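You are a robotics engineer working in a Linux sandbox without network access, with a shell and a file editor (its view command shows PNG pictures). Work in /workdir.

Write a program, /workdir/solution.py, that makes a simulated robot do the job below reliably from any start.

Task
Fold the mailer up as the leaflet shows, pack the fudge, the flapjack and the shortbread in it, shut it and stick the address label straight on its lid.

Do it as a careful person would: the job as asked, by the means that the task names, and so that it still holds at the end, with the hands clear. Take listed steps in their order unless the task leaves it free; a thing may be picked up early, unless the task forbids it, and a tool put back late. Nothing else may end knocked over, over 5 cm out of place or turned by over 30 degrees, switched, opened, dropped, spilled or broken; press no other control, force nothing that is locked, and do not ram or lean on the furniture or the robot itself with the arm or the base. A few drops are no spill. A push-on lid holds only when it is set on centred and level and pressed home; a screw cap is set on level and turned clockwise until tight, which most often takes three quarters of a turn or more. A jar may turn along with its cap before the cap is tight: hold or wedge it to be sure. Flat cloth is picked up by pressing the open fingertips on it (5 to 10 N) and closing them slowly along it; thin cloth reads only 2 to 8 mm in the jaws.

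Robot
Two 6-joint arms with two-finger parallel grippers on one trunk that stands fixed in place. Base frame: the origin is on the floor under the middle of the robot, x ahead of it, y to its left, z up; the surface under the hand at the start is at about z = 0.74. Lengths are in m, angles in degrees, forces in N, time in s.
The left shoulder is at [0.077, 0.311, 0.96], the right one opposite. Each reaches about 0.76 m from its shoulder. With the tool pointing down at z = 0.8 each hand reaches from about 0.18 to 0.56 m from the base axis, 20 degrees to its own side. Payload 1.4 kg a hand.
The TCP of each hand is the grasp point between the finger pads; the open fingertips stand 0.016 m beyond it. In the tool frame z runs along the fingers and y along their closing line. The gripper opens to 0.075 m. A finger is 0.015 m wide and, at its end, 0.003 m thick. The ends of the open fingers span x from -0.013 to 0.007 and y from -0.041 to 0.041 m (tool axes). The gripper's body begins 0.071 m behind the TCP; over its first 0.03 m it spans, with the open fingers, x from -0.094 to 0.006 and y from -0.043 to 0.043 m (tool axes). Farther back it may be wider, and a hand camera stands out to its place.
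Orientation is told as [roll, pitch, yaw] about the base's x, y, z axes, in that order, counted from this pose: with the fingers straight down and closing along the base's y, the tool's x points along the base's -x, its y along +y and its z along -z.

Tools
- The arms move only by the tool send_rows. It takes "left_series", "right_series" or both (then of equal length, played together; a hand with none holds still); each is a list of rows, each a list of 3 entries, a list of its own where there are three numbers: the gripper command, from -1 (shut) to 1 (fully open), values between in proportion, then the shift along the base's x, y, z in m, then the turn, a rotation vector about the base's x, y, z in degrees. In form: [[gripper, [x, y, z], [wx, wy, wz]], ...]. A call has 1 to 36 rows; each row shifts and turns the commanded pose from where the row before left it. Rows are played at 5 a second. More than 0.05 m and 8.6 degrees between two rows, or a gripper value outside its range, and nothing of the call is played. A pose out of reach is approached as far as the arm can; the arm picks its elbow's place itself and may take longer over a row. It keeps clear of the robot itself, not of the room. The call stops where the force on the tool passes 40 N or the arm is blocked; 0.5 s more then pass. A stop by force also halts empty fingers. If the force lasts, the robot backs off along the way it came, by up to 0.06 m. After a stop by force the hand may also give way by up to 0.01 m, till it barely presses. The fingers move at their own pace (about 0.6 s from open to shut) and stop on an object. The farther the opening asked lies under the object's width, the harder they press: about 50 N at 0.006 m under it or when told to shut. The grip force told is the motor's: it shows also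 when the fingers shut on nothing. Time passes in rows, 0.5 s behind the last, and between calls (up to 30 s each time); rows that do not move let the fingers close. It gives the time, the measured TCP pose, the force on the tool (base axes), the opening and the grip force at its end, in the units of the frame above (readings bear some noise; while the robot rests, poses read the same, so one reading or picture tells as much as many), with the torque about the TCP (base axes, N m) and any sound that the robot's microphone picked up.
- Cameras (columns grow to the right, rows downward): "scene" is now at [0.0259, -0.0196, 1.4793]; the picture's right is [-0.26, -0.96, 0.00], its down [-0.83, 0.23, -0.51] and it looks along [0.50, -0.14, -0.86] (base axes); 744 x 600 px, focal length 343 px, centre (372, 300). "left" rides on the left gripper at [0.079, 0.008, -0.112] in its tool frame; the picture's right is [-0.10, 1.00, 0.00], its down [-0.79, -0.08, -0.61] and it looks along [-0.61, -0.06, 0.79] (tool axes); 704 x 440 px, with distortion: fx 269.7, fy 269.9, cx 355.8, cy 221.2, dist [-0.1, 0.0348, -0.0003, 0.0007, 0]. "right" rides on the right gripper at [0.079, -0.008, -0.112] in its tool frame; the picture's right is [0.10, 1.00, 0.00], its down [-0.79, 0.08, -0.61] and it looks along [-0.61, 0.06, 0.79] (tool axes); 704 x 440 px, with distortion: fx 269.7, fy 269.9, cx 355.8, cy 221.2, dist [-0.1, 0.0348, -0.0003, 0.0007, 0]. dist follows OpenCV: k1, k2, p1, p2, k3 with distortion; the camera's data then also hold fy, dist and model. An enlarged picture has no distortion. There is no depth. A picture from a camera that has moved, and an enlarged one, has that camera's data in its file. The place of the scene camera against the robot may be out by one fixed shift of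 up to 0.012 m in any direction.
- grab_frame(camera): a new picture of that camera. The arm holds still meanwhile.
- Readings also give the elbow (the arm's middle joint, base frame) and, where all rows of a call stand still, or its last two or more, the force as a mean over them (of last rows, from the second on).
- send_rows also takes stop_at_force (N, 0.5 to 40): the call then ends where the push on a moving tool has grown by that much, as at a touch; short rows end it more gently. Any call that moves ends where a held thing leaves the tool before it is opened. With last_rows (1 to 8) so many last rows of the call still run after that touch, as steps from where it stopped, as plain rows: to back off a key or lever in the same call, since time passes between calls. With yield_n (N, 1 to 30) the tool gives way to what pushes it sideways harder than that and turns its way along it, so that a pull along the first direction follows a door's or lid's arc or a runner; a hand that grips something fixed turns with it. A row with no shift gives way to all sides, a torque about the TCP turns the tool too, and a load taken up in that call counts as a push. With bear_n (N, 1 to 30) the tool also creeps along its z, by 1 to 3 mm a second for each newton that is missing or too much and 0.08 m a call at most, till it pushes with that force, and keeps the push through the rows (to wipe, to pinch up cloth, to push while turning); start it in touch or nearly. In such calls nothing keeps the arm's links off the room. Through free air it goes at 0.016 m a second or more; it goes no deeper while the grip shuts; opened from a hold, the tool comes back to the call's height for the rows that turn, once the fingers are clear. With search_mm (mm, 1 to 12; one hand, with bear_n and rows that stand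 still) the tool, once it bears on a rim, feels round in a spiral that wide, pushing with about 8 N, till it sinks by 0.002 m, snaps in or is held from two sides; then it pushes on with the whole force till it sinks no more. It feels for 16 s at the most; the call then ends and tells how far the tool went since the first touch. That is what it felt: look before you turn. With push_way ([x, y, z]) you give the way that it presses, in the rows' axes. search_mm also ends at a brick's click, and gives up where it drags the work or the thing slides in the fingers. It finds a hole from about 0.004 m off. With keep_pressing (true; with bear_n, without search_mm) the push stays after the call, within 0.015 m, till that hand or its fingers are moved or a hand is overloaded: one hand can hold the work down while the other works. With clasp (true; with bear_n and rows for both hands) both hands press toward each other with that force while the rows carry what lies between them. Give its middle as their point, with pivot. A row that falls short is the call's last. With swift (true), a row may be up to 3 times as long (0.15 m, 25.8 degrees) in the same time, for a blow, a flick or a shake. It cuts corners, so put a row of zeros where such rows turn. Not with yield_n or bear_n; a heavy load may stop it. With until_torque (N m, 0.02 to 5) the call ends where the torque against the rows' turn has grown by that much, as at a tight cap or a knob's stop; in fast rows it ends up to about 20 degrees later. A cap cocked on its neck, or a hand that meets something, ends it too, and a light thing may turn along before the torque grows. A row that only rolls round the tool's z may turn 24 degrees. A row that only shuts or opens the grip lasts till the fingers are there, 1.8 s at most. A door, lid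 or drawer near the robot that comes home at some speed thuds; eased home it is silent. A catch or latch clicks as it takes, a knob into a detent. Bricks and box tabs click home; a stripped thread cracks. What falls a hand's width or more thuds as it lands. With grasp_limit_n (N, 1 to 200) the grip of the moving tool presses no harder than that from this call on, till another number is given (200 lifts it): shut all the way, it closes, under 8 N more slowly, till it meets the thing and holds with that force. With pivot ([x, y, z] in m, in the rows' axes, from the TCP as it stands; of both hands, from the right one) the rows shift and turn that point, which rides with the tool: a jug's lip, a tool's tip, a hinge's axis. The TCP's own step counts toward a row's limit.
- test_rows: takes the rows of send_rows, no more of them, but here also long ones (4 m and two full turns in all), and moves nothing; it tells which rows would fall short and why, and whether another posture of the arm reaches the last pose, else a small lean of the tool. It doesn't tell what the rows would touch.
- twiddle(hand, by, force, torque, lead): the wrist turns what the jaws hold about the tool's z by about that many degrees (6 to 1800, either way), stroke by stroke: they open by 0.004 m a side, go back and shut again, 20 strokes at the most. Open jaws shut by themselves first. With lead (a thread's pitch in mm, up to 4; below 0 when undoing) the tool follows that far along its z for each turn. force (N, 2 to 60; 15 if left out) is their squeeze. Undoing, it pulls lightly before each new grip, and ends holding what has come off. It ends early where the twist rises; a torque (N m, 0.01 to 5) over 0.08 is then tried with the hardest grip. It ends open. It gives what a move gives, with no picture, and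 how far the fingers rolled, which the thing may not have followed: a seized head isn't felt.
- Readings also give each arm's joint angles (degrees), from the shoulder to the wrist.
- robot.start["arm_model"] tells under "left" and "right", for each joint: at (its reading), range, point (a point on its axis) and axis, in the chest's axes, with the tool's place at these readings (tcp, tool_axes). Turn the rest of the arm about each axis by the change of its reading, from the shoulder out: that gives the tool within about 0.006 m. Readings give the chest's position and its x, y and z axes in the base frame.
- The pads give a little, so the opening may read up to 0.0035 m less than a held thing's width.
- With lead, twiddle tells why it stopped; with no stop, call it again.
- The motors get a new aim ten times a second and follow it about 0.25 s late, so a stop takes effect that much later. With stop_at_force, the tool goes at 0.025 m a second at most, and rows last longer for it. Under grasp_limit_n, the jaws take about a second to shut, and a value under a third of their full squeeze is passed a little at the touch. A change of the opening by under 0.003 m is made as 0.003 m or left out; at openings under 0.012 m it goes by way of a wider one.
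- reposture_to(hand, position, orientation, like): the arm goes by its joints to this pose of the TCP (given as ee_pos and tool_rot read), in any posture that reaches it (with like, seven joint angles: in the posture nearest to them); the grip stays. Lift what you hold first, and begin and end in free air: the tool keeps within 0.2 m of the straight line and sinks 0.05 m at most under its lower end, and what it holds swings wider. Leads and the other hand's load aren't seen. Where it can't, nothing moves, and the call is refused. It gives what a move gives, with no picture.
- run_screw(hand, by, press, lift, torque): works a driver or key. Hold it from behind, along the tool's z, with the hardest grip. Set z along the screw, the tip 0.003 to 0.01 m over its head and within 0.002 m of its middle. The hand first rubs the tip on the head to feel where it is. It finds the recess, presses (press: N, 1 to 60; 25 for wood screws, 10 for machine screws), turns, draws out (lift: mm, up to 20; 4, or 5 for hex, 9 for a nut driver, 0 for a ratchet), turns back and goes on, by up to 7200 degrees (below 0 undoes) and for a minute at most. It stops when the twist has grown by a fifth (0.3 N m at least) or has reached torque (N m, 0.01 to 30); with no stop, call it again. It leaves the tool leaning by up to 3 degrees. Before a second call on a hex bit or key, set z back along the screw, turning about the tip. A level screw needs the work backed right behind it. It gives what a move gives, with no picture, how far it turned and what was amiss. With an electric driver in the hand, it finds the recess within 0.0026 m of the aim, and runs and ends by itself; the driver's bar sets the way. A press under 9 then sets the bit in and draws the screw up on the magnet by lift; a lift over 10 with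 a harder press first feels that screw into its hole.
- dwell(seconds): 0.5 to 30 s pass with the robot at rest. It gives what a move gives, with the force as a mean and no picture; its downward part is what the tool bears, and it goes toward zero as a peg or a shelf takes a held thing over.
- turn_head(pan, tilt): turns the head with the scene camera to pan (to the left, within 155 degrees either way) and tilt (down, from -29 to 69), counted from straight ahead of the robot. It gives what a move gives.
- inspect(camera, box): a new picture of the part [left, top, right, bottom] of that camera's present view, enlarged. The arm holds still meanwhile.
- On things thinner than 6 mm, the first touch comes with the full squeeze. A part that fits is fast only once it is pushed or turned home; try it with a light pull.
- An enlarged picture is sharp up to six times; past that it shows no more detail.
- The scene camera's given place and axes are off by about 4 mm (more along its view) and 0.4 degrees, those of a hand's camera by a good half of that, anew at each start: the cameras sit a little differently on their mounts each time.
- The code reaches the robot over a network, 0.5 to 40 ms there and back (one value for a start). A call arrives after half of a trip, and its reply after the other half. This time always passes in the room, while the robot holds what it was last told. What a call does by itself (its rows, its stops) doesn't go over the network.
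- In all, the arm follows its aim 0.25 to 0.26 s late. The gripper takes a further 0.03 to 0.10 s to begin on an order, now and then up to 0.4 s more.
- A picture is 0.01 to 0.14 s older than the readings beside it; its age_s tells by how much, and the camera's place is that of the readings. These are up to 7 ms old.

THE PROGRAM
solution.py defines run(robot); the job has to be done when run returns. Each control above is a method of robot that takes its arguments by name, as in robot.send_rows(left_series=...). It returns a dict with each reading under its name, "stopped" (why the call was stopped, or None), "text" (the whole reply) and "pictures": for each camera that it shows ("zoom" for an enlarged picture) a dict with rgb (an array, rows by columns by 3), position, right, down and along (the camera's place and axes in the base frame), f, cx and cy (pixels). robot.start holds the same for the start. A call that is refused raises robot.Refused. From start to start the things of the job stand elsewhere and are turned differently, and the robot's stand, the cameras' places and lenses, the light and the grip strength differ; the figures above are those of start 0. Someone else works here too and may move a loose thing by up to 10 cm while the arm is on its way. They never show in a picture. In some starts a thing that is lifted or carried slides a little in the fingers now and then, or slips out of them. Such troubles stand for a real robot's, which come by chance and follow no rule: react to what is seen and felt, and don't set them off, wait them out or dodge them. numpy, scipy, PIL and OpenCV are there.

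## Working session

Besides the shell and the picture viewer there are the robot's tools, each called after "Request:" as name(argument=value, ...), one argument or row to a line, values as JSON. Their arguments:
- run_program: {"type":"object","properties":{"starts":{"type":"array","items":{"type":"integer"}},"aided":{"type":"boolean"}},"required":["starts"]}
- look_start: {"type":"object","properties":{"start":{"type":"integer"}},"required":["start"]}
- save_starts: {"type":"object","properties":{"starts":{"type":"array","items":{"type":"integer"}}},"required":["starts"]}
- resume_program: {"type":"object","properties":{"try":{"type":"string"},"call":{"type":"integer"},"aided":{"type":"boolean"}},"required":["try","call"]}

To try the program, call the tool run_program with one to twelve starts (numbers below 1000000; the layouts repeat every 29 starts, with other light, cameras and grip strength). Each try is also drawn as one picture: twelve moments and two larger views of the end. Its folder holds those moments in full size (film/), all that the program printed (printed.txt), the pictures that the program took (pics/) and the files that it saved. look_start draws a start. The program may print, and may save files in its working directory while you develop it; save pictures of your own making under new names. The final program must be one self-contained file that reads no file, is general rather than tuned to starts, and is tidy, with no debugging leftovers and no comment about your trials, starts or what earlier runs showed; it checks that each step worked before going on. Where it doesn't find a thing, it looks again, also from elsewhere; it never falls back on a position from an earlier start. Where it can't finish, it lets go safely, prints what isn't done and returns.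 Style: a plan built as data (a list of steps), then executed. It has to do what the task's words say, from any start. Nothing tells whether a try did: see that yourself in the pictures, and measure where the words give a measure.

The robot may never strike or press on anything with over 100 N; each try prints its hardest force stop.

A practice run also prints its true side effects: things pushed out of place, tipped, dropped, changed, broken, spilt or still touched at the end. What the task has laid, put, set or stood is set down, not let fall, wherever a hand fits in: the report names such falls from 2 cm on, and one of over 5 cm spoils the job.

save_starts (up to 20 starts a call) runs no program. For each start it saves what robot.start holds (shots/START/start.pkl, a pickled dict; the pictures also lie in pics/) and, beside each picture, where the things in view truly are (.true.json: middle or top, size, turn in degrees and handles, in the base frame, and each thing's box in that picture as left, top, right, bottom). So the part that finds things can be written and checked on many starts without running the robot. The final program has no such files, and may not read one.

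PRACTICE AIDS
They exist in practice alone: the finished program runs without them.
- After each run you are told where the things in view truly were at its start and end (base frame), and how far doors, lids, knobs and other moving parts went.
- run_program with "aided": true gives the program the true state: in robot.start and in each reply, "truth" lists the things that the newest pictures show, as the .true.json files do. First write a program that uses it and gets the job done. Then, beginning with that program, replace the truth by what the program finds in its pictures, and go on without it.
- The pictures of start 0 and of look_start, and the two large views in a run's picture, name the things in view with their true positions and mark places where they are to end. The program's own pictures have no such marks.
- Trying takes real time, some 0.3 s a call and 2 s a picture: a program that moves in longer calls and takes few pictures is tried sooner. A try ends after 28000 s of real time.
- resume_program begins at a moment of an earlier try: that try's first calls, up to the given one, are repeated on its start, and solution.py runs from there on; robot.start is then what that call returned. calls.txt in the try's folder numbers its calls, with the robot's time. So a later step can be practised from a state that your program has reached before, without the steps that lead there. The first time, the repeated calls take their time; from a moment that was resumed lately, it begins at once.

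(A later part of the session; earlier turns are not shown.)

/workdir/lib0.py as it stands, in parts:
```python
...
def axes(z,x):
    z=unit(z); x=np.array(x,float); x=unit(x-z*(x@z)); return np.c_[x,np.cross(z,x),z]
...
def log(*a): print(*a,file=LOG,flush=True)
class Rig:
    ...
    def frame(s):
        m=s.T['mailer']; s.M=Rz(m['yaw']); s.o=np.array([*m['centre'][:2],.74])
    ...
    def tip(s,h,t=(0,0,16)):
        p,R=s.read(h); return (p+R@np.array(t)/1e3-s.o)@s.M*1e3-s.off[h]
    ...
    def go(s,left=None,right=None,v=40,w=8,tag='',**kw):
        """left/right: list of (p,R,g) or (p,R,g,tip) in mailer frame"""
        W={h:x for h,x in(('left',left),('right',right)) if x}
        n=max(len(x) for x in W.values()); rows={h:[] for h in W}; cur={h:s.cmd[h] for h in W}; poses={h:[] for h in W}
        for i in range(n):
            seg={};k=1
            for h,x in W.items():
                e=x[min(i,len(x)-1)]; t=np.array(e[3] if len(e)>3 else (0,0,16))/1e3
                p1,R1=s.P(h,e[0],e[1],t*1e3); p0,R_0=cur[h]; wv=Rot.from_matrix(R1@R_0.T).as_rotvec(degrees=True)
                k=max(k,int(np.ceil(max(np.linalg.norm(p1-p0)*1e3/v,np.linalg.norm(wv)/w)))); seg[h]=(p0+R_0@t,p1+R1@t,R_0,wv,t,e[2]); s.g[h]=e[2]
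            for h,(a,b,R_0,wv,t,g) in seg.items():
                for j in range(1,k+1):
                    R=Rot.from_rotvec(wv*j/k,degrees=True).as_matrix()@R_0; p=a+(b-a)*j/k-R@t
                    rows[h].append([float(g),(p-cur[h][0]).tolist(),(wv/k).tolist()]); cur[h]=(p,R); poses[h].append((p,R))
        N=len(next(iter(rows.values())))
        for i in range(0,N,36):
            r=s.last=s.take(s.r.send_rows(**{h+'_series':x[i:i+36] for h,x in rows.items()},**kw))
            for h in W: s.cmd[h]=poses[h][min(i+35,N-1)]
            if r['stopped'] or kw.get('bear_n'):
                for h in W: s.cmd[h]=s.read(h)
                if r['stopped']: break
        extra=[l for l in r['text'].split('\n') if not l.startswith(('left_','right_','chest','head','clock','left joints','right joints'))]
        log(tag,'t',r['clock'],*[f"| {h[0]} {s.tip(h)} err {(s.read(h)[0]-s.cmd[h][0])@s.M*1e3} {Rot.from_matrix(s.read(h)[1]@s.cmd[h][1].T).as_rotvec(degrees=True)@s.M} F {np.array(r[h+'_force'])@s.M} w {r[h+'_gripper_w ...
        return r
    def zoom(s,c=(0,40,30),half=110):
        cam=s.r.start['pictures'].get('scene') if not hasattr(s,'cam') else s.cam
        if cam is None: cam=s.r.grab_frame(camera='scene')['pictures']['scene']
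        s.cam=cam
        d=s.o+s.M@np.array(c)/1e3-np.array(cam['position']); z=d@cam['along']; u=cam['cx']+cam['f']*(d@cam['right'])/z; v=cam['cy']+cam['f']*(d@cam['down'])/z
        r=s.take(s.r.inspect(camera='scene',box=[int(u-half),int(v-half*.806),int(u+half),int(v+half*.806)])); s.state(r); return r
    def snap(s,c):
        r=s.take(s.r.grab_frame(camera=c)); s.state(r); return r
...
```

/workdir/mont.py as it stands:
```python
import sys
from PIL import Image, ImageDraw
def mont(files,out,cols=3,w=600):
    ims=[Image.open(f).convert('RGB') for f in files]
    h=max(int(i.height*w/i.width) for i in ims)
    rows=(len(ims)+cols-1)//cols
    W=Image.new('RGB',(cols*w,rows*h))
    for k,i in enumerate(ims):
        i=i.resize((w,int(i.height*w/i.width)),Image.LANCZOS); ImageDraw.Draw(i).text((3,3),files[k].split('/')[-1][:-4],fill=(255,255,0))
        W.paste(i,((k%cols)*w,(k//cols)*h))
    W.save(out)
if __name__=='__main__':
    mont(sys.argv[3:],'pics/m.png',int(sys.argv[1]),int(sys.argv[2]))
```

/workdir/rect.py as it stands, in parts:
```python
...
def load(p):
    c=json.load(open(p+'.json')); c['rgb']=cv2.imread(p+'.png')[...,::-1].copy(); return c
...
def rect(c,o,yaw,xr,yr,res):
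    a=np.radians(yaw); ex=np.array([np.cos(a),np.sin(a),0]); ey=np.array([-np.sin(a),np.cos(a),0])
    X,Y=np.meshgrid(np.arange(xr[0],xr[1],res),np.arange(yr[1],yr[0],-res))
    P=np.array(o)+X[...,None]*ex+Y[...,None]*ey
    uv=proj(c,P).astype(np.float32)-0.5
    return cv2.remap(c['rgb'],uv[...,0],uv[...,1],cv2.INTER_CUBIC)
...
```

View /workdir/pics/m.png

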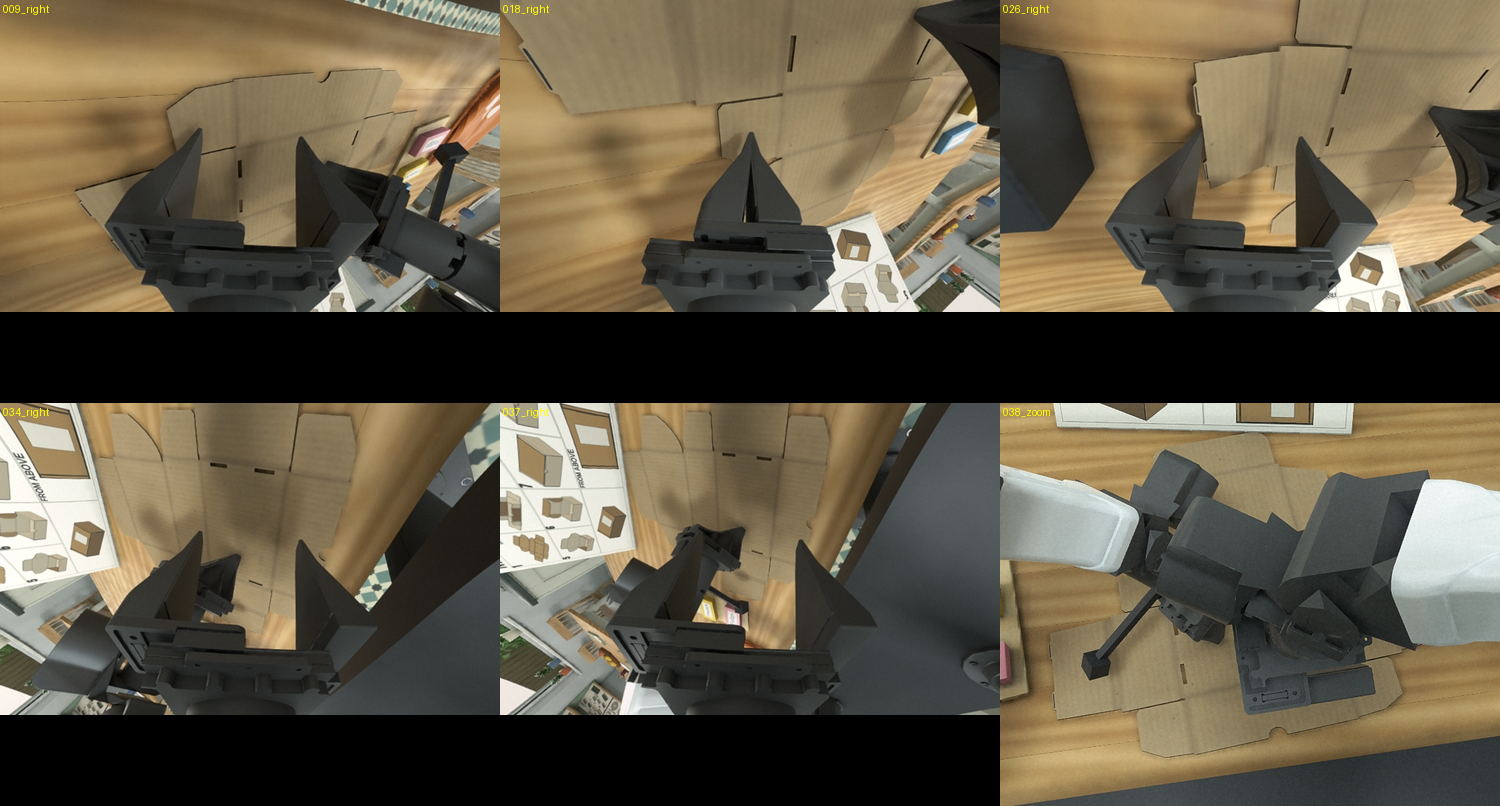

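```bash
cd /workdir
cat > e.py <<'EOF'
Z=np.array([0,0,1.])
def lift(g,h,H,n,L,lean,grip,push,top,camside,z0=-4,tag='',lean2=None):
    H=np.array(H,float); n=np.array(n,float); side=np.cross(Z,n)*camside
    def QQ(l): return axes(-Z*np.cos(np.radians(l))-n*np.sin(np.radians(l)),side)
    Q=QQ(lean); lean2=lean2 or lean
    sy=np.sign(Q[:,1]@n)
    t=(-3,sy*37.5*(grip+1)/2-(sy*3 if grip<0 else 0),16)
    def pt(r,a,dz=0): return (H+n*r*np.cos(np.radians(a))+Z*(r*np.sin(np.radians(a))+dz),QQ(lean+(lean2-lean)*a/top),grip,t)
    g.go(**{h:[pt(L+12,0,80),pt(L+12,0,20)]},tag=tag+' over')
    g.go(**{h:[pt(L+12,0,z0)]*2},v=8,tag='down'); log('   tip',g.tip(h,t))
    g.go(**{h:[pt(L-push,0,z0+1)]*2},v=8,tag='push'); log('   tip',g.tip(h,t))
    for a in np.linspace(0,top,4)[1:]:
        g.go(**{h:[pt(L-push,a,4)]},v=8,tag='arc'); log('   tip',g.tip(h,t))
        g.snap(h)
    g.go(**{h:[pt(L+20,top,2),pt(L+20,top,60)]},v=20,tag='off')
    g.snap(h)
def run(robot):
    g=Rig(robot); g.frame()
    D=axes([0,0,-1],[0,-1,0])
    L=axes([.7,-.2,-1],[-1,-1,0])
    g.go(left=[([-150,0,200],L,-1),([-75,-20,30],L,-1)],right=[([300,0,200],D,1)],tag='go')
    g.go(left=[([-75,-20,-25],L,-1)]*3,v=10,tag='press')
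    lift(g,'right',[60,-61,0],[0,-1,0],69,15,1,22,60,1,tag='FRONT open',lean2=40)
    lift(g,'right',[95,92,0],[1,0,0],58,15,1,22,60,-1,tag='EAR open',lean2=40)
    g.zoom()
EOF
cat lib0.py e.py > solution.py
```

```text
(no output)
```

Request:
run_program(
  starts=[18],
  aided=true,
)

```text
start 18: the program ran to its end; ended at 29 s after 25 calls; force stops 0; side effects: bakes box is still touched; picture: runs/008_start18/film.png
truly, at the start (base frame, m): mailer middle [0.356, -0.034, 0.741], turned -85.0 degrees; fudge middle [0.351, 0.298, 0.756], turned -84.0 degrees; mailer inside top [0.36, -0.034, 0.743], turned -85.0 degrees; flapjack middle [0.437, 0.311, 0.756], turned -81.0 degrees; shortbread middle [0.523, 0.324, 0.756], turned -78.0 degrees; address label middle [0.333, -0.431, 0.815], turned -97.0 degrees; mailer front wall middle [0.261, -0.042, 0.741], turned to 0.0 degrees (shut 90.0, open 0.0); orange t-shirt middle [0.321, 0.511, 0.751], its own corners (two of the hem, then the upper outer ends) [[0.44, 0.535, 0.753], [0.438, 0.47, 0.749], [0.352, 0.441, 0.749], [0.353, 0.584, 0.751]], the middle of its top edge [0.446, 0.514, 0.748], 27% lying open; mailer right front ear middle [0.272, -0.164, 0.741], turned to -0.0 degrees (shut 90.0, open 0.0); mailer left front ear middle [0.252, 0.08, 0.741], turned to -0.0 degrees (shut 90.0, open 0.0); mailer right outer wall middle [0.367, -0.167, 0.741], turned to 0.0 degrees (shut 90.0, open 0.0); mailer left outer wall middle [0.345, 0.098, 0.741], turned to 0.0 degrees (shut 90.0, open 0.0); mailer right wall top middle [0.37, -0.205, 0.741], turned to 0.0 degrees (shut 90.0, open 0.0); mailer back wall middle [0.452, -0.027, 0.741], turned to -0.0 degrees (shut 90.0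, open 0.0); mailer right inner wall middle [0.373, -0.242, 0.741], turned to 0.0 degrees (shut 90.0, open 0.0); mailer left wall top middle [0.342, 0.136, 0.741], turned to 0.0 degrees (shut 90.0, open 0.0)
truly, at the end (base frame, m): mailer middle [0.36, -0.039, 0.741], turned -83.0 degrees; fudge middle [0.351, 0.298, 0.756], turned -84.0 degrees; mailer inside top [0.364, -0.039, 0.743], turned -83.0 degrees; flapjack middle [0.437, 0.311, 0.756], turned -81.0 degrees; shortbread middle [0.523, 0.324, 0.756], turned -78.0 degrees; address label middle [0.333, -0.431, 0.815], turned -97.0 degrees; mailer left outer wall middle [0.345, 0.093, 0.741], turned to 0.0 degrees (shut 90.0, open 0.0); mailer left front ear middle [0.252, 0.071, 0.742], turned to 0.0 degrees (shut 90.0, open 0.0); mailer left wall top middle [0.341, 0.13, 0.742], turned to -0.0 degrees (shut 90.0, open 0.0); mailer front wall middle [0.265, -0.051, 0.742], turned to 0.6 degrees (shut 90.0, open 0.0); mailer left back ear middle [0.44, 0.093, 0.742], turned to 0.0 degrees (shut 90.0, open 0.0); mailer left inner wall middle [0.336, 0.167, 0.742], turned to -0.0 degrees (shut 90.0, open 0.0); mailer back wall middle [0.456, -0.028, 0.742], turned to -0.0 degrees (shut 90.0, open 0.0); mailer right back ear middle [0.468, -0.15, 0.742], turned to 0.5 degrees (shut 90.0, open 0.0); mailer right outer wall middle [0.376, -0.172, 0.742], turned to -0.0 degrees (shut 90.0, open 0.0); mailer right wall top middle [0.38, -0.209, 0.742], turned to 0.0 degrees (shut 90.0, open 0.0)
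truly, parts that move: mailer front wall turns from 90 (shut) to 0 (open) degrees: 0 at the start, 0 to 0.6 on the way, 0.6 at the end; mailer right front ear turns from 90 (shut) to 0 (open) degrees: -0 at the start, -0 to -0 on the way, 0 at the end; mailer left front ear turns from 90 (shut) to 0 (open) degrees: -0 at the start, -0 to -0 on the way, 0 at the end; mailer right outer wall turns from 90 (shut) to 0 (open) degrees: 0 at the start, 0 to 0 on the way, -0 at the end; mailer left outer wall turns from 90 (shut) to 0 (open) degrees: 0 at the start, 0 to 0 on the way, 0 at the end; mailer right wall top turns from 90 (shut) to 0 (open) degrees: 0 at the start, 0 to 0 on the way, 0 at the end; mailer back wall turns from 90 (shut) to 0 (open) degrees: -0 at the start, -0 to -0 on the way, -0 at the end; mailer right inner wall turns from 90 (shut) to 0 (open) degrees: 0 at the start, 0 to 0 on the way, -0 at the end
```

```bash
cd /workdir; d=$(ls -d runs/* | tail -1); grep -v -E "over|^off" $d/log.txt; python3 mont.py 3 500 $(ls $d/pics/*.png | tail -n +4 | sed -n '1p;2p;3p;5p;7p;9p')
```

```text
go t 3.6 | l [-74.  -19.2  32.7] err [1.  0.8 2.7] [ 0.2 -0.3 -0.1] F [-2.8 -2.1  2.7] w 0.0 | r [298.3   0.5 200.5] err [-1.7  0.5  0.5] [-0.  -0.2 -0.1] F [-1.3 -2.4 -1.6] w 75.0
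press t 5.7 | l [-70.6 -19.2   3.4] err [ 3.8  1.1 27.9] [-2.  -2.6  0.8] F [-6.2 -0.6 14.5] w 0.0
down t 10.5 | r [  61.7 -105.6   11.4] err [-1.2  0.2  5.7] [-0.1  0.2 -0.1] F [ 1.5 -1.6  7.5] w 74.9
   tip [  58.6 -141.8    1.8]
push t 12.2 | r [  64.1 -102.4    6.1] err [  1.1 -28.8  -0.3] [-6.7  0.2  0.1] F [ 0.1 -8.2  8.7] w 75.0
   tip [  61.1 -139.5    0.7]
arc t 13.6 | r [ 64.4 -72.3  33.2] err [ 1.3 -1.3 -1.6] [-0.8 -0.4 -0.3] F [-2.1  2.  -0.5] w 75.0
   tip [  61.4 -106.9   18.8]
   truth M [5.3 3.5 1. ] yaw -84.0 tilt 0 fw=0.6
arc t 14.7 | r [ 64.5 -65.1  50.6] err [ 1.5  0.2 -3.2] [-0.8 -0.2 -0.2] F [-0.2  1.7 -1.8] w 75.0
   tip [ 61.5 -97.2  31.3]
   truth M [5.3 3.5 1. ] yaw -84.0 tilt 0 fw=0.6
arc t 15.6 | r [ 64.  -55.8  67.1] err [ 0.9  0.  -1.7] [-0.3 -0.2 -0.4] F [-1.5  3.   1.8] w 75.0
   tip [ 60.9 -84.6  43.1]
   truth M [5.3 3.5 1. ] yaw -84.0 tilt 0 fw=0.6
   truth M [5.3 3.5 1. ] yaw -84.0 tilt 0 fw=0.6
down t 22.4 | r [128.4  90.5   8.9] err [-0.4  1.4  3.2] [ 0.2 -0.1 -0.1] F [-0.7  0.4  0.9] w 74.9
   tip [164.6  93.4  -0.7]
push t 24.1 | r [114.2  89.5   7.6] err [18.6  0.5  1. ] [-0.  -2.8 -0.6] F [ 4.9 -3.1  1.5] w 75.0
   tip [150.8  92.1  -0.4]
arc t 25.3 | r [114.8  89.2  21.3] err [19.3  0.2 -9.5] [-0.1 -4.3 -0.4] F [ 3.4  0.4 -1.3] w 75.0
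   tip [150.3  91.9   9.1]
   truth M [5.3 3.5 1. ] yaw -83.0 tilt 0 rbe=9.3 fw=0.6
arc t 26.2 | r [97.6 88.6 41.7] err [ 6.7 -0.3 -4.9] [-0.4 -1.1  0. ] F [ 1.3  5.2 -2.1] w 75.0
   tip [129.9  91.5  22.6]
   truth M [5.3 3.5 1. ] yaw -83.0 tilt 0 fw=0.6
arc t 27.1 | r [83.4 87.7 56. ] err [-1.  -1.2 -3.2] [-0.4 -0.4  0.2] F [-1.   3.9 -0.5] w 75.0
   tip [112.3  90.6  32. ]
   truth M [5.3 3.5 1. ] yaw -83.0 tilt 0 fw=0.6
   truth M [5.3 3.5 1. ] yaw -83.0 tilt 0 fw=0.6
   truth M [5.3 3.5 1. ] yaw -83.0 tilt 0 fw=0.6
```

View /workdir/pics/m.png

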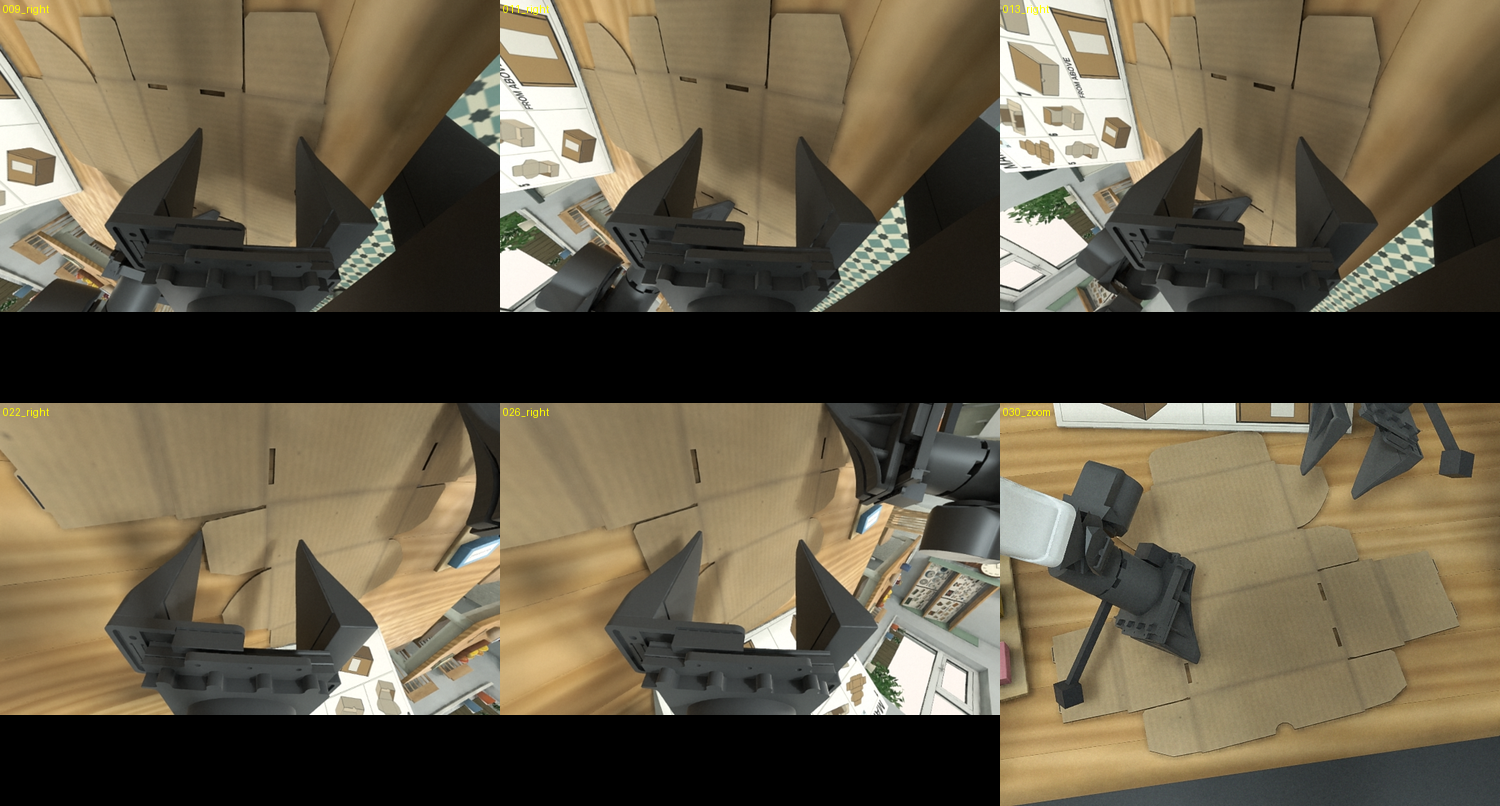

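```bash
cd /workdir; python3 -c "
from rect import *
from PIL import Image
W=Image.new('RGB',(1500,700))
for k,s in enumerate((18,0,13,16)):
    c=load(f'shots/{s}/pics/000_scene')
    im=rect(c,[0,0,0.74],-90,(-.75,.75),(0.1,.8),.002)
    for x in np.arange(.1,.8,.1): cv2.line(im,(0,int((.8-x)/.002)),(750,int((.8-x)/.002)),(255,0,0)); cv2.putText(im,'%.1f'%x,(0,int((.8-x)/.002)),0,.4,(255,255,0))
    for y in np.arange(-.6,.7,.2): cv2.line(im,(int((y+.75)/.002),0),(int((y+.75)/.002),350),(255,0,0))
    W.paste(Image.fromarray(im),(750*(k%2),350*(k//2)))
W.save('pics/m.png')"
```

```text
(no output)
```

View /workdir/pics/m.png

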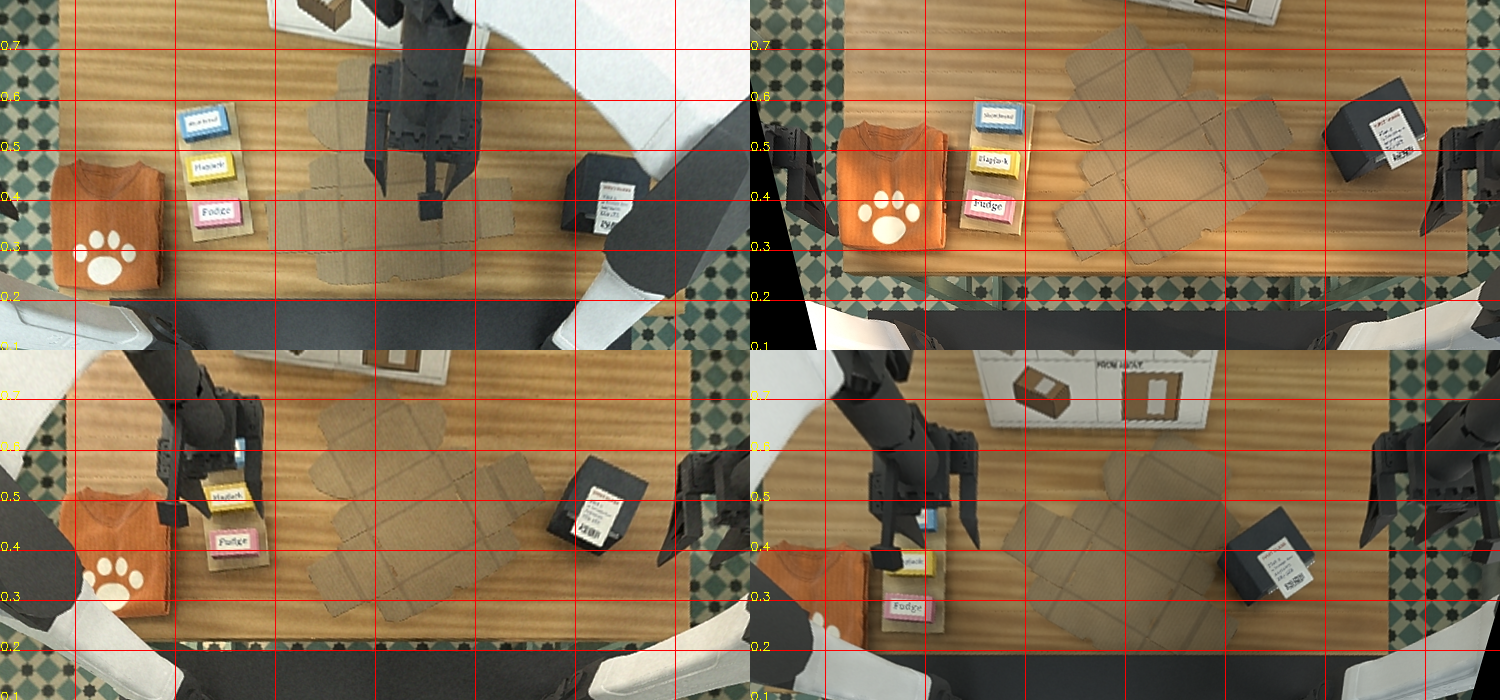

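```bash
cd /workdir
cat > e.py <<'EOF'
Z=np.array([0,0,1.])
def spat(g,h,H,n,L,lean,camside,z0=-6,tag=''):
    H=np.array(H,float); n=np.array(n,float); side=np.cross(Z,n)*camside
    Q=axes(-Z*np.cos(np.radians(lean))-n*np.sin(np.radians(lean)),side)
    sy=np.sign(Q[:,1]@n)
    t=(-3,sy*40.5,16)
    def pt(r,z): return (H+n*r+Z*z,Q,1,t)
    g.go(**{h:[pt(L+12,80),pt(L+12,20)]},tag=tag+' over')
    for z in (5,z0):
        g.go(**{h:[pt(L+12,z)]*2},v=8,tag='down'); log('   tip',g.tip(h,t))
    for r in (0,-15,-30):
        g.go(**{h:[pt(L+r,z0)]*2},v=8,tag='push'); log('   tip',g.tip(h,t))
    g.snap(h)
    for z in (4,15,30):
        g.go(**{h:[pt(L-30,z)]},v=8,tag='up'); log('   tip',g.tip(h,t))
        g.snap(h)
    g.go(**{h:[pt(L+20,40),pt(L+20,80)]},v=20,tag='off')
    g.snap(h)
def run(robot):
    g=Rig(robot); g.frame()
    D=axes([0,0,-1],[0,-1,0])
    L=axes([.7,-.2,-1],[-1,-1,0])
    g.go(left=[([-150,0,200],L,-1),([-45,-20,30],L,-1)],right=[([200,-50,150],D,1)],tag='go')
    robot.inspect(camera='left',box=[325,160,395,215])
    robot.inspect(camera='right',box=[240,160,310,215])
    g.go(left=[([-45,-20,-25],L,-1)]*3,v=10,tag='press')
    spat(g,'right',[95,-92,0],[1,0,0],58,58,-1,tag='EAR 58')
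    g.zoom()
EOF
cat lib0.py e.py > solution.py
```

```text
(no output)
```

Request:
run_program(
  starts=[7],
  aided=true,
)

```text
start 7: the program ran to its end; ended at 17 s after 20 calls; force stops 0; side effects: bakes box is still touched; picture: runs/009_start7/film.png
truly, at the start (base frame, m): mailer middle [0.361, -0.134, 0.741], turned -96.0 degrees; fudge middle [0.312, 0.199, 0.756], turned -107.0 degrees; mailer inside top [0.365, -0.134, 0.743], turned -96.0 degrees; flapjack middle [0.396, 0.178, 0.756], turned -104.0 degrees; shortbread middle [0.481, 0.157, 0.756], turned -101.0 degrees; address label middle [0.389, -0.547, 0.815], turned -72.0 degrees; mailer left front ear middle [0.28, -0.002, 0.741], turned to -0.0 degrees (shut 90.0, open 0.0); mailer right outer wall middle [0.347, -0.266, 0.741], turned to 0.0 degrees (shut 90.0, open 0.0); mailer front wall middle [0.266, -0.124, 0.741], turned to 0.0 degrees (shut 90.0, open 0.0); mailer right front ear middle [0.254, -0.246, 0.741], turned to -0.0 degrees (shut 90.0, open 0.0); mailer left wall top middle [0.379, 0.036, 0.741], turned to 0.0 degrees (shut 90.0, open 0.0); mailer right wall top middle [0.343, -0.304, 0.741], turned to 0.0 degrees (shut 90.0, open 0.0); mailer left outer wall middle [0.375, -0.002, 0.741], turned to 0.0 degrees (shut 90.0, open 0.0); mailer left inner wall middle [0.383, 0.073, 0.741], turned to 0.0 degrees (shut 90.0, open 0.0); mailer back wall middle [0.457, -0.144, 0.741], turned to -0.0 degrees (shut 90.0, open 0.0); mailer right back ear middle [0.442, -0.266, 0.741], turned to 0.0 degrees (shut 90.0, open 0.0)
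truly, at the end (base frame, m): mailer middle [0.362, -0.138, 0.741], turned -96.0 degrees; fudge middle [0.312, 0.199, 0.756], turned -107.0 degrees; mailer inside top [0.366, -0.138, 0.743], turned -96.0 degrees; flapjack middle [0.396, 0.178, 0.756], turned -104.0 degrees; shortbread middle [0.481, 0.157, 0.756], turned -101.0 degrees; address label middle [0.389, -0.547, 0.815], turned -72.0 degrees; mailer left outer wall middle [0.375, -0.006, 0.741], turned to 0.0 degrees (shut 90.0, open 0.0); mailer front wall middle [0.267, -0.128, 0.742], turned to 0.0 degrees (shut 90.0, open 0.0); mailer left front ear middle [0.28, -0.007, 0.742], turned to 0.0 degrees (shut 90.0, open 0.0); mailer left wall top middle [0.379, 0.032, 0.742], turned to -0.0 degrees (shut 90.0, open 0.0); mailer back wall middle [0.458, -0.148, 0.741], turned to 0.0 degrees (shut 90.0, open 0.0); mailer left back ear middle [0.469, -0.026, 0.742], turned to 0.0 degrees (shut 90.0, open 0.0); mailer left inner wall middle [0.383, 0.069, 0.742], turned to -0.0 degrees (shut 90.0, open 0.0); mailer right front ear middle [0.255, -0.25, 0.742], turned to -0.0 degrees (shut 90.0, open 0.0); mailer right wall top middle [0.344, -0.308, 0.742], turned to -0.0 degrees (shut 90.0, open 0.0); mailer right outer wall middle [0.348, -0.27, 0.742], turned to 0.0 degrees (shut 90.0, open 0.0)
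truly, parts that move: mailer left front ear turns from 90 (shut) to 0 (open) degrees: -0 at the start, -0 to -0 on the way, 0 at the end; mailer right outer wall turns from 90 (shut) to 0 (open) degrees: 0 at the start, 0 to 0 on the way, 0 at the end; mailer front wall turns from 90 (shut) to 0 (open) degrees: 0 at the start, 0 to 0 on the way, 0 at the end; mailer right front ear turns from 90 (shut) to 0 (open) degrees: -0 at the start, -0 to -0 on the way, -0 at the end; mailer left wall top turns from 90 (shut) to 0 (open) degrees: 0 at the start, 0 to 0 on the way, -0 at the end; mailer right wall top turns from 90 (shut) to 0 (open) degrees: 0 at the start, 0 to 0 on the way, -0 at the end; mailer left outer wall turns from 90 (shut) to 0 (open) degrees: 0 at the start, 0 to 0 on the way, 0 at the end; mailer left inner wall turns from 90 (shut) to 0 (open) degrees: 0 at the start, 0 to 0 on the way, -0 at the end
```

```bash
cd /workdir; d=$(ls -d runs/* | tail -1); grep -v -E "^off" $d/log.txt; python3 mont.py 3 500 $(ls $d/pics/*.png | tail -n +4 | sed -n '1p;2p;3p;4p;6p;8p')
```

```text
go t 3.4 | l [-47.7 -20.6  30.1] err [-2.7 -0.5  0.1] [-0.3  0.1 -0. ] F [-0.6 -0.8  1.4] w 0.0 | r [198.7 -49.8 147.5] err [-1.3  0.3 -2.5] [-0.3 -0.2  0.3] F [-0.6  1.7 -0.8] w 74.9
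press t 5.6 | l [-40.1 -17.1   4.2] err [ 4.5  3.1 28.9] [-0.9 -1.9  0.3] F [-3.9 -3.   9.4] w 0.0
EAR 58 over t 8.1 | r [143.5 -95.1  73.9] err [-0.1 -0.2 19.6] [ 0.4 -0.2 -0. ] F [-0.2  0.2  1.3] w 74.9 right hand out of reach, approached as far as the arm can: row 10 (row 10: the arm would meet the robot's body; short by 0.019 m and 0.0 degrees)
down t 8.9 | r [143.1 -95.9  72.9] err [-0.4 -0.9 33.6] [ 0.1 -0.1 -0. ] F [-0.9 -0.9  0.2] w 74.9 right hand out of reach, approached as far as the arm can: row 1 (row 1: the arm would meet the robot's body; short by 0.006 m and 0.0 degrees)
   tip [164.7 -92.9  38.6]
down t 9.6 | r [143.1 -95.8  72.9] err [-0.4 -0.8 44.6] [ 0.1 -0.1 -0. ] F [-0.6 -0.2  1.6] w 74.9 right hand out of reach, approached as far as the arm can: row 1 (row 1: the arm would meet the robot's body; short by 0.006 m and 0.0 degrees)
   tip [164.6 -92.8  38.6]
push t 10.8 | r [131.3 -97.1  70.6] err [-0.3 -2.1 42.3] [-0.2  0.  -0. ] F [ 1.6  1.2 -2.2] w 74.9
   tip [152.7 -94.2  36.3]
push t 11.9 | r [115.2 -98.2  71.7] err [-1.3 -3.2 43.4] [-0.2  0.  -0. ] F [ 2.   0.8 -0.3] w 74.9
   tip [136.7 -95.3  37.4]
push t 12.9 | r [106.  -98.3  71. ] err [ 4.4 -3.2 42.7] [-0.2  0.  -0. ] F [ 3.4  1.9 -2.7] w 74.9 right hand out of reach, approached as far as the arm can: row 2 (row 2: the arm would meet the robot's body; short by 0.005 m and 0.0 degrees)
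   tip [127.4 -95.4  36.7]
   truth M [3.9 1.4 1. ] yaw -96.0 tilt 0
up t 13.8 | r [106.2 -97.6  80.1] err [ 4.7 -2.6 41.8] [-0.1 -0.1 -0.2] F [-3.5 -2.1  0.2] w 74.9
   tip [127.7 -94.7  45.8]
   truth M [3.9 1.4 1. ] yaw -96.0 tilt 0
up t 14.8 | r [105.1 -97.9  90.7] err [ 3.6 -2.8 41.4] [-0.2  0.  -0. ] F [ 1.8  0.1 -3.9] w 74.9
   tip [126.6 -95.   56.4]
   truth M [3.9 1.4 1. ] yaw -96.0 tilt 0
up t 15.8 | r [104.8 -96.8 106.2] err [ 3.3 -1.8 41.9] [-0.2  0.  -0.1] F [-0.6  0.3 -2.7] w 74.9
   tip [126.3 -93.9  71.9]
   truth M [3.9 1.4 1. ] yaw -96.0 tilt 0
   truth M [3.9 1.4 1. ] yaw -96.0 tilt 0
   truth M [3.9 1.4 1. ] yaw -96.0 tilt 0
```

View /workdir/pics/m.png

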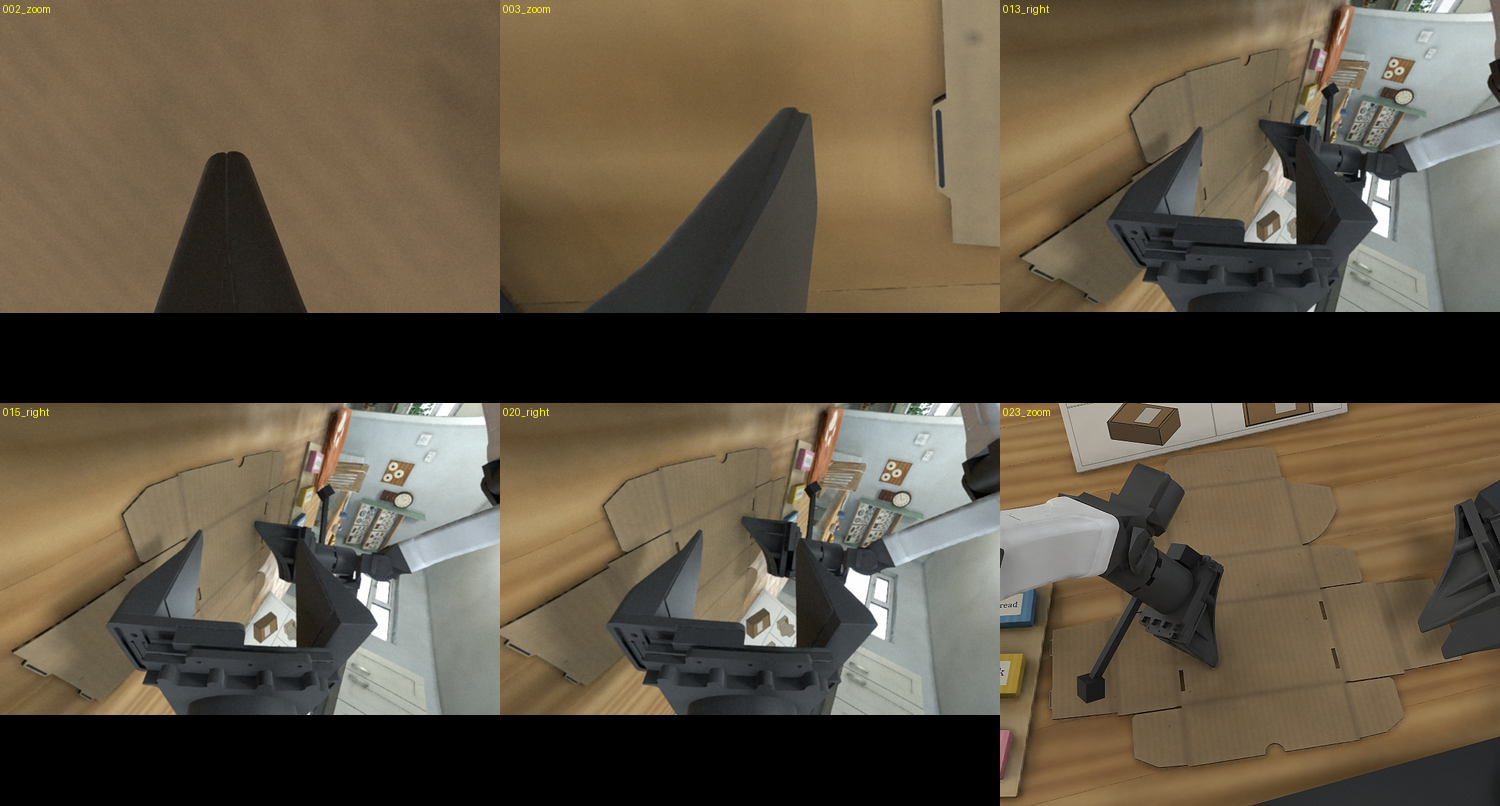

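```bash
cd /workdir; sed -i "s/if r\['stopped'\] or kw.get('bear_n'):/if r['stopped'] or kw.get('bear_n') or 'out of reach' in r['text']:/" lib0.py
sed -i "/robot.inspect/d; s/spat(g,'right',\[95,-92,0\].*/spat(g,'right',[95,92,0],[1,0,0],58,58,-1,tag='EAR 58');spat(g,'right',[95,92,0],[1,0,0],58,42,-1,z0=-4,tag='EAR 42')/" e.py; cat lib0.py e.py > solution.py
```

```text
(no output)
```

Request:
run_program(
  starts=[6],
  aided=true,
)

```text
start 6: the program ran to its end; ended at 24 s after 33 calls; force stops 0; side effects: bakes box is still touched; picture: runs/010_start6/film.png
truly, at the start (base frame, m): mailer middle [0.367, -0.017, 0.741], turned -59.0 degrees; fudge middle [0.294, 0.298, 0.756], turned -96.0 degrees; mailer inside top [0.371, -0.015, 0.743], turned -59.0 degrees; flapjack middle [0.381, 0.294, 0.756], turned -93.0 degrees; shortbread middle [0.468, 0.29, 0.756], turned -90.0 degrees; address label middle [0.362, -0.362, 0.815], turned -74.0 degrees; home bakes board middle [0.381, 0.294, 0.744], turned -93.0 degrees; mailer left inner wall middle [0.26, 0.161, 0.741], turned to 0.0 degrees (shut 90.0, open 0.0); mailer left back ear middle [0.385, 0.137, 0.741], turned to 0.0 degrees (shut 90.0, open 0.0); mailer left wall top middle [0.279, 0.129, 0.741], turned to 0.0 degrees (shut 90.0, open 0.0); mailer front wall middle [0.285, -0.066, 0.741], turned to 0.0 degrees (shut 90.0, open 0.0); mailer left outer wall middle [0.299, 0.097, 0.741], turned to 0.0 degrees (shut 90.0, open 0.0); mailer left lid wing middle [0.472, 0.178, 0.741], turned to 0.0 degrees (shut 90.0, open 0.0); mailer left front ear middle [0.223, 0.039, 0.741], turned to -0.0 degrees (shut 90.0, open 0.0); mailer right front ear middle [0.349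, -0.171, 0.741], turned to -0.0 degrees (shut 90.0, open 0.0); mailer right outer wall middle [0.436, -0.131, 0.741], turned to 0.0 degrees (shut 90.0, open 0.0)
truly, at the end (base frame, m): mailer middle [0.374, -0.032, 0.741], turned -59.0 degrees; fudge middle [0.294, 0.298, 0.756], turned -96.0 degrees; mailer inside top [0.377, -0.03, 0.743], turned -59.0 degrees; flapjack middle [0.381, 0.294, 0.756], turned -93.0 degrees; shortbread middle [0.468, 0.29, 0.756], turned -90.0 degrees; address label middle [0.362, -0.362, 0.815], turned -74.0 degrees; mailer right back ear middle [0.519, -0.087, 0.742], turned to 0.0 degrees (shut 90.0, open 0.0); mailer left outer wall middle [0.304, 0.081, 0.742], turned to 0.0 degrees (shut 90.0, open 0.0); mailer right outer wall middle [0.443, -0.145, 0.742], turned to 0.0 degrees (shut 90.0, open 0.0); mailer right wall top middle [0.463, -0.178, 0.742], turned to -0.0 degrees (shut 90.0, open 0.0); mailer front wall middle [0.292, -0.082, 0.742], turned to 0.1 degrees (shut 90.0, open 0.0); mailer left front ear middle [0.229, 0.023, 0.742], turned to 0.0 degrees (shut 90.0, open 0.0); mailer left wall top middle [0.285, 0.114, 0.742], turned to -0.0 degrees (shut 90.0, open 0.0); mailer back wall middle [0.456, 0.018, 0.741], turned to 0.0 degrees (shut 90.0, open 0.0); mailer left back ear middle [0.391, 0.122, 0.742], turned to 0.0 degrees (shut 90.0, open 0.0); mailer right inner wall middle [0.482, -0.21, 0.742], turned to -0.0 degrees (shut 90.0, open 0.0)
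truly, parts that move: mailer left inner wall turns from 90 (shut) to 0 (open) degrees: 0 at the start, 0 to 0 on the way, -0 at the end; mailer left back ear turns from 90 (shut) to 0 (open) degrees: 0 at the start, 0 to 0 on the way, 0 at the end; mailer left wall top turns from 90 (shut) to 0 (open) degrees: 0 at the start, 0 to 0 on the way, -0 at the end; mailer front wall turns from 90 (shut) to 0 (open) degrees: 0 at the start, 0 to 0.1 on the way, 0.1 at the end; mailer left outer wall turns from 90 (shut) to 0 (open) degrees: 0 at the start, 0 to 0 on the way, 0 at the end; mailer left lid wing turns from 90 (shut) to 0 (open) degrees: 0 at the start, 0 to 0 on the way, 0 at the end; mailer left front ear turns from 90 (shut) to 0 (open) degrees: -0 at the start, -0 to -0 on the way, 0 at the end; mailer right front ear turns from 90 (shut) to 0 (open) degrees: -0 at the start, -0 to -0 on the way, -0 at the end
```

```bash
cd /workdir; d=$(ls -d runs/* | tail -1); grep -v -E "^off" $d/log.txt | cut -c1-150; python3 mont.py 3 500 $(ls $d/pics/*.png | tail -n +4 | sed -n '1p;2p;4p;6p;7p;9p')
```

```text
go t 3.2 | l [-47.1 -19.2  30.5] err [-2.1  0.8  0.5] [-0.1  0.  -0. ] F [-2.1  0.7  1.9] w 0.0 | r [199.2 -50.1 152.1] err [-0.9 -0.1  2.1] [ 0.1 -0.
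press t 5.3 | l [-27.5 -19.6   6.3] err [16.4  1.  30.3] [-1.9 -5.3 -0.8] F [-7.1  1.7 16. ] w 0.0
EAR 58 over t 6.8 | r [175.1  17.1 135.7] err [0. 0. 0.] [0. 0. 0.] F [ -7.2 -15.9  -3.2] w 75.1 right hand out of reach, approached as far as the arm
down t 7.7 | r [172.4  18.2 132.1] err [0. 0. 0.] [0. 0. 0.] F [-1.6 -1.  -0.6] w 75.1 right hand out of reach, approached as far as the arm can: row 
   tip [209.6  21.9 116.4]
down t 8.7 | r [171.7  23.6 123.1] err [0. 0. 0.] [0. 0. 0.] F [-0.6 -0.1 -0.6] w 75.1 right hand out of reach, approached as far as the arm can: row 
   tip [208.4  27.7 106.3]
push t 9.6 | r [167.4  25.9 115.1] err [0. 0. 0.] [0. 0. 0.] F [-0.4 -0.1 -0.7] w 75.1 right hand out of reach, approached as far as the arm can: row 
   tip [203.5  30.   96.9]
push t 10.5 | r [164.4  28.9 110. ] err [0. 0. 0.] [0. 0. 0.] F [-0.2  1.9  0.5] w 75.1 right hand out of reach, approached as far as the arm can: row
   tip [199.9  33.2  90.8]
push t 11.5 | r [161.5  34.1 103.3] err [0. 0. 0.] [0. 0. 0.] F [-1.8 -1.7 -0.5] w 75.1 right hand out of reach, approached as far as the arm can: row
   tip [196.5  38.7  83.3]
   truth M [16.5 -1.7  1. ] yaw -59.0 tilt 0
up t 12.5 | r [156.9  37.5  96.6] err [0. 0. 0.] [0. 0. 0.] F [ -7.  -15.   -2.4] w 75.1 right hand out of reach, approached as far as the arm can: ro
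   tip [191.3  42.2  75.6]
   truth M [16.5 -1.7  1. ] yaw -59.0 tilt 0
up t 13.2 | r [153.9  37.9  93.5] err [0. 0. 0.] [0. 0. 0.] F [ -7.5 -14.5  -2.2] w 75.1 right hand out of reach, approached as far as the arm can: ro
   tip [187.9  42.4  71.8]
   truth M [16.5 -1.7  1. ] yaw -59.0 tilt 0
up t 14.0 | r [148.7  35.6  91.7] err [0. 0. 0.] [0. 0. 0.] F [ 4.1  9.8 -1.1] w 75.1 right hand out of reach, approached as far as the arm can: row 1
   tip [182.3  40.   69.3]
   truth M [16.5 -1.7  1. ] yaw -59.0 tilt 0
   truth M [16.5 -1.7  1. ] yaw -59.0 tilt 0
EAR 42 over t 15.6 | r [148.2  35.3  91.4] err [0. 0. 0.] [0. 0. 0.] F [-3.6 -6.4 -2. ] w 75.1 right hand out of reach, approached as far as the arm c
down t 16.5 | r [147.1  41.9  86.7] err [0. 0. 0.] [0. 0. 0.] F [-1.3 -1.7 -0.9] w 75.1 right hand out of reach, approached as far as the arm can: row
   tip [180.3  46.7  63.9]
down t 17.5 | r [145.8  45.7  77.4] err [0. 0. 0.] [0. 0. 0.] F [-3.  -5.7 -1.4] w 75.1 right hand out of reach, approached as far as the arm can: row
   tip [178.9  50.2  54.3]
push t 18.2 | r [143.7  45.7  77.1] err [0. 0. 0.] [0. 0. 0.] F [ 3.5  6.3 -1.1] w 75.1 right hand out of reach, approached as far as the arm can: row
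   tip [176.8  50.1  54. ]
push t 19.1 | r [139.3  52.4  67.7] err [0. 0. 0.] [0. 0. 0.] F [-0.9 -1.3 -2.6] w 75.1 right hand out of reach, approached as far as the arm can: row
   tip [172.2  57.1  44.4]
push t 20.2 | r [133.6  55.1  65.4] err [0. 0. 0.] [0. 0. 0.] F [ -6.7 -14.5   0.1] w 75.1 right hand out of reach, approached as far as the arm can: 
   tip [166.4  59.6  41.8]
   truth M [16.5 -1.7  1. ] yaw -59.0 tilt 0
up t 21.2 | r [127.9  60.8  58.5] err [0. 0. 0.] [0. 0. 0.] F [-4.  -6.7 -1.3] w 75.1 right hand out of reach, approached as far as the arm can: row 2
   tip [160.5  65.6  34.8]
   truth M [16.5 -1.7  1. ] yaw -59.0 tilt 0
up t 21.9 | r [125.5  65.1  55.6] err [0. 0. 0.] [0. 0. 0.] F [-1.4 -2.9 -2.3] w 75.1 right hand out of reach, approached as far as the arm can: row 1
   tip [158.1  70.3  31.8]
   truth M [16.5 -1.7  1. ] yaw -59.0 tilt 0
up t 22.7 | r [120.7  60.7  53.7] err [0. 0. 0.] [0. 0. 0.] F [ -6.7 -14.3  -1.5] w 75.1 right hand out of reach, approached as far as the arm can: ro
   tip [153.   65.   29.5]
   truth M [16.5 -1.7  1. ] yaw -59.0 tilt 0
   truth M [16.5 -1.7  1. ] yaw -59.0 tilt 0
   truth M [16.5 -1.7  1. ] yaw -59.0 tilt 0
```

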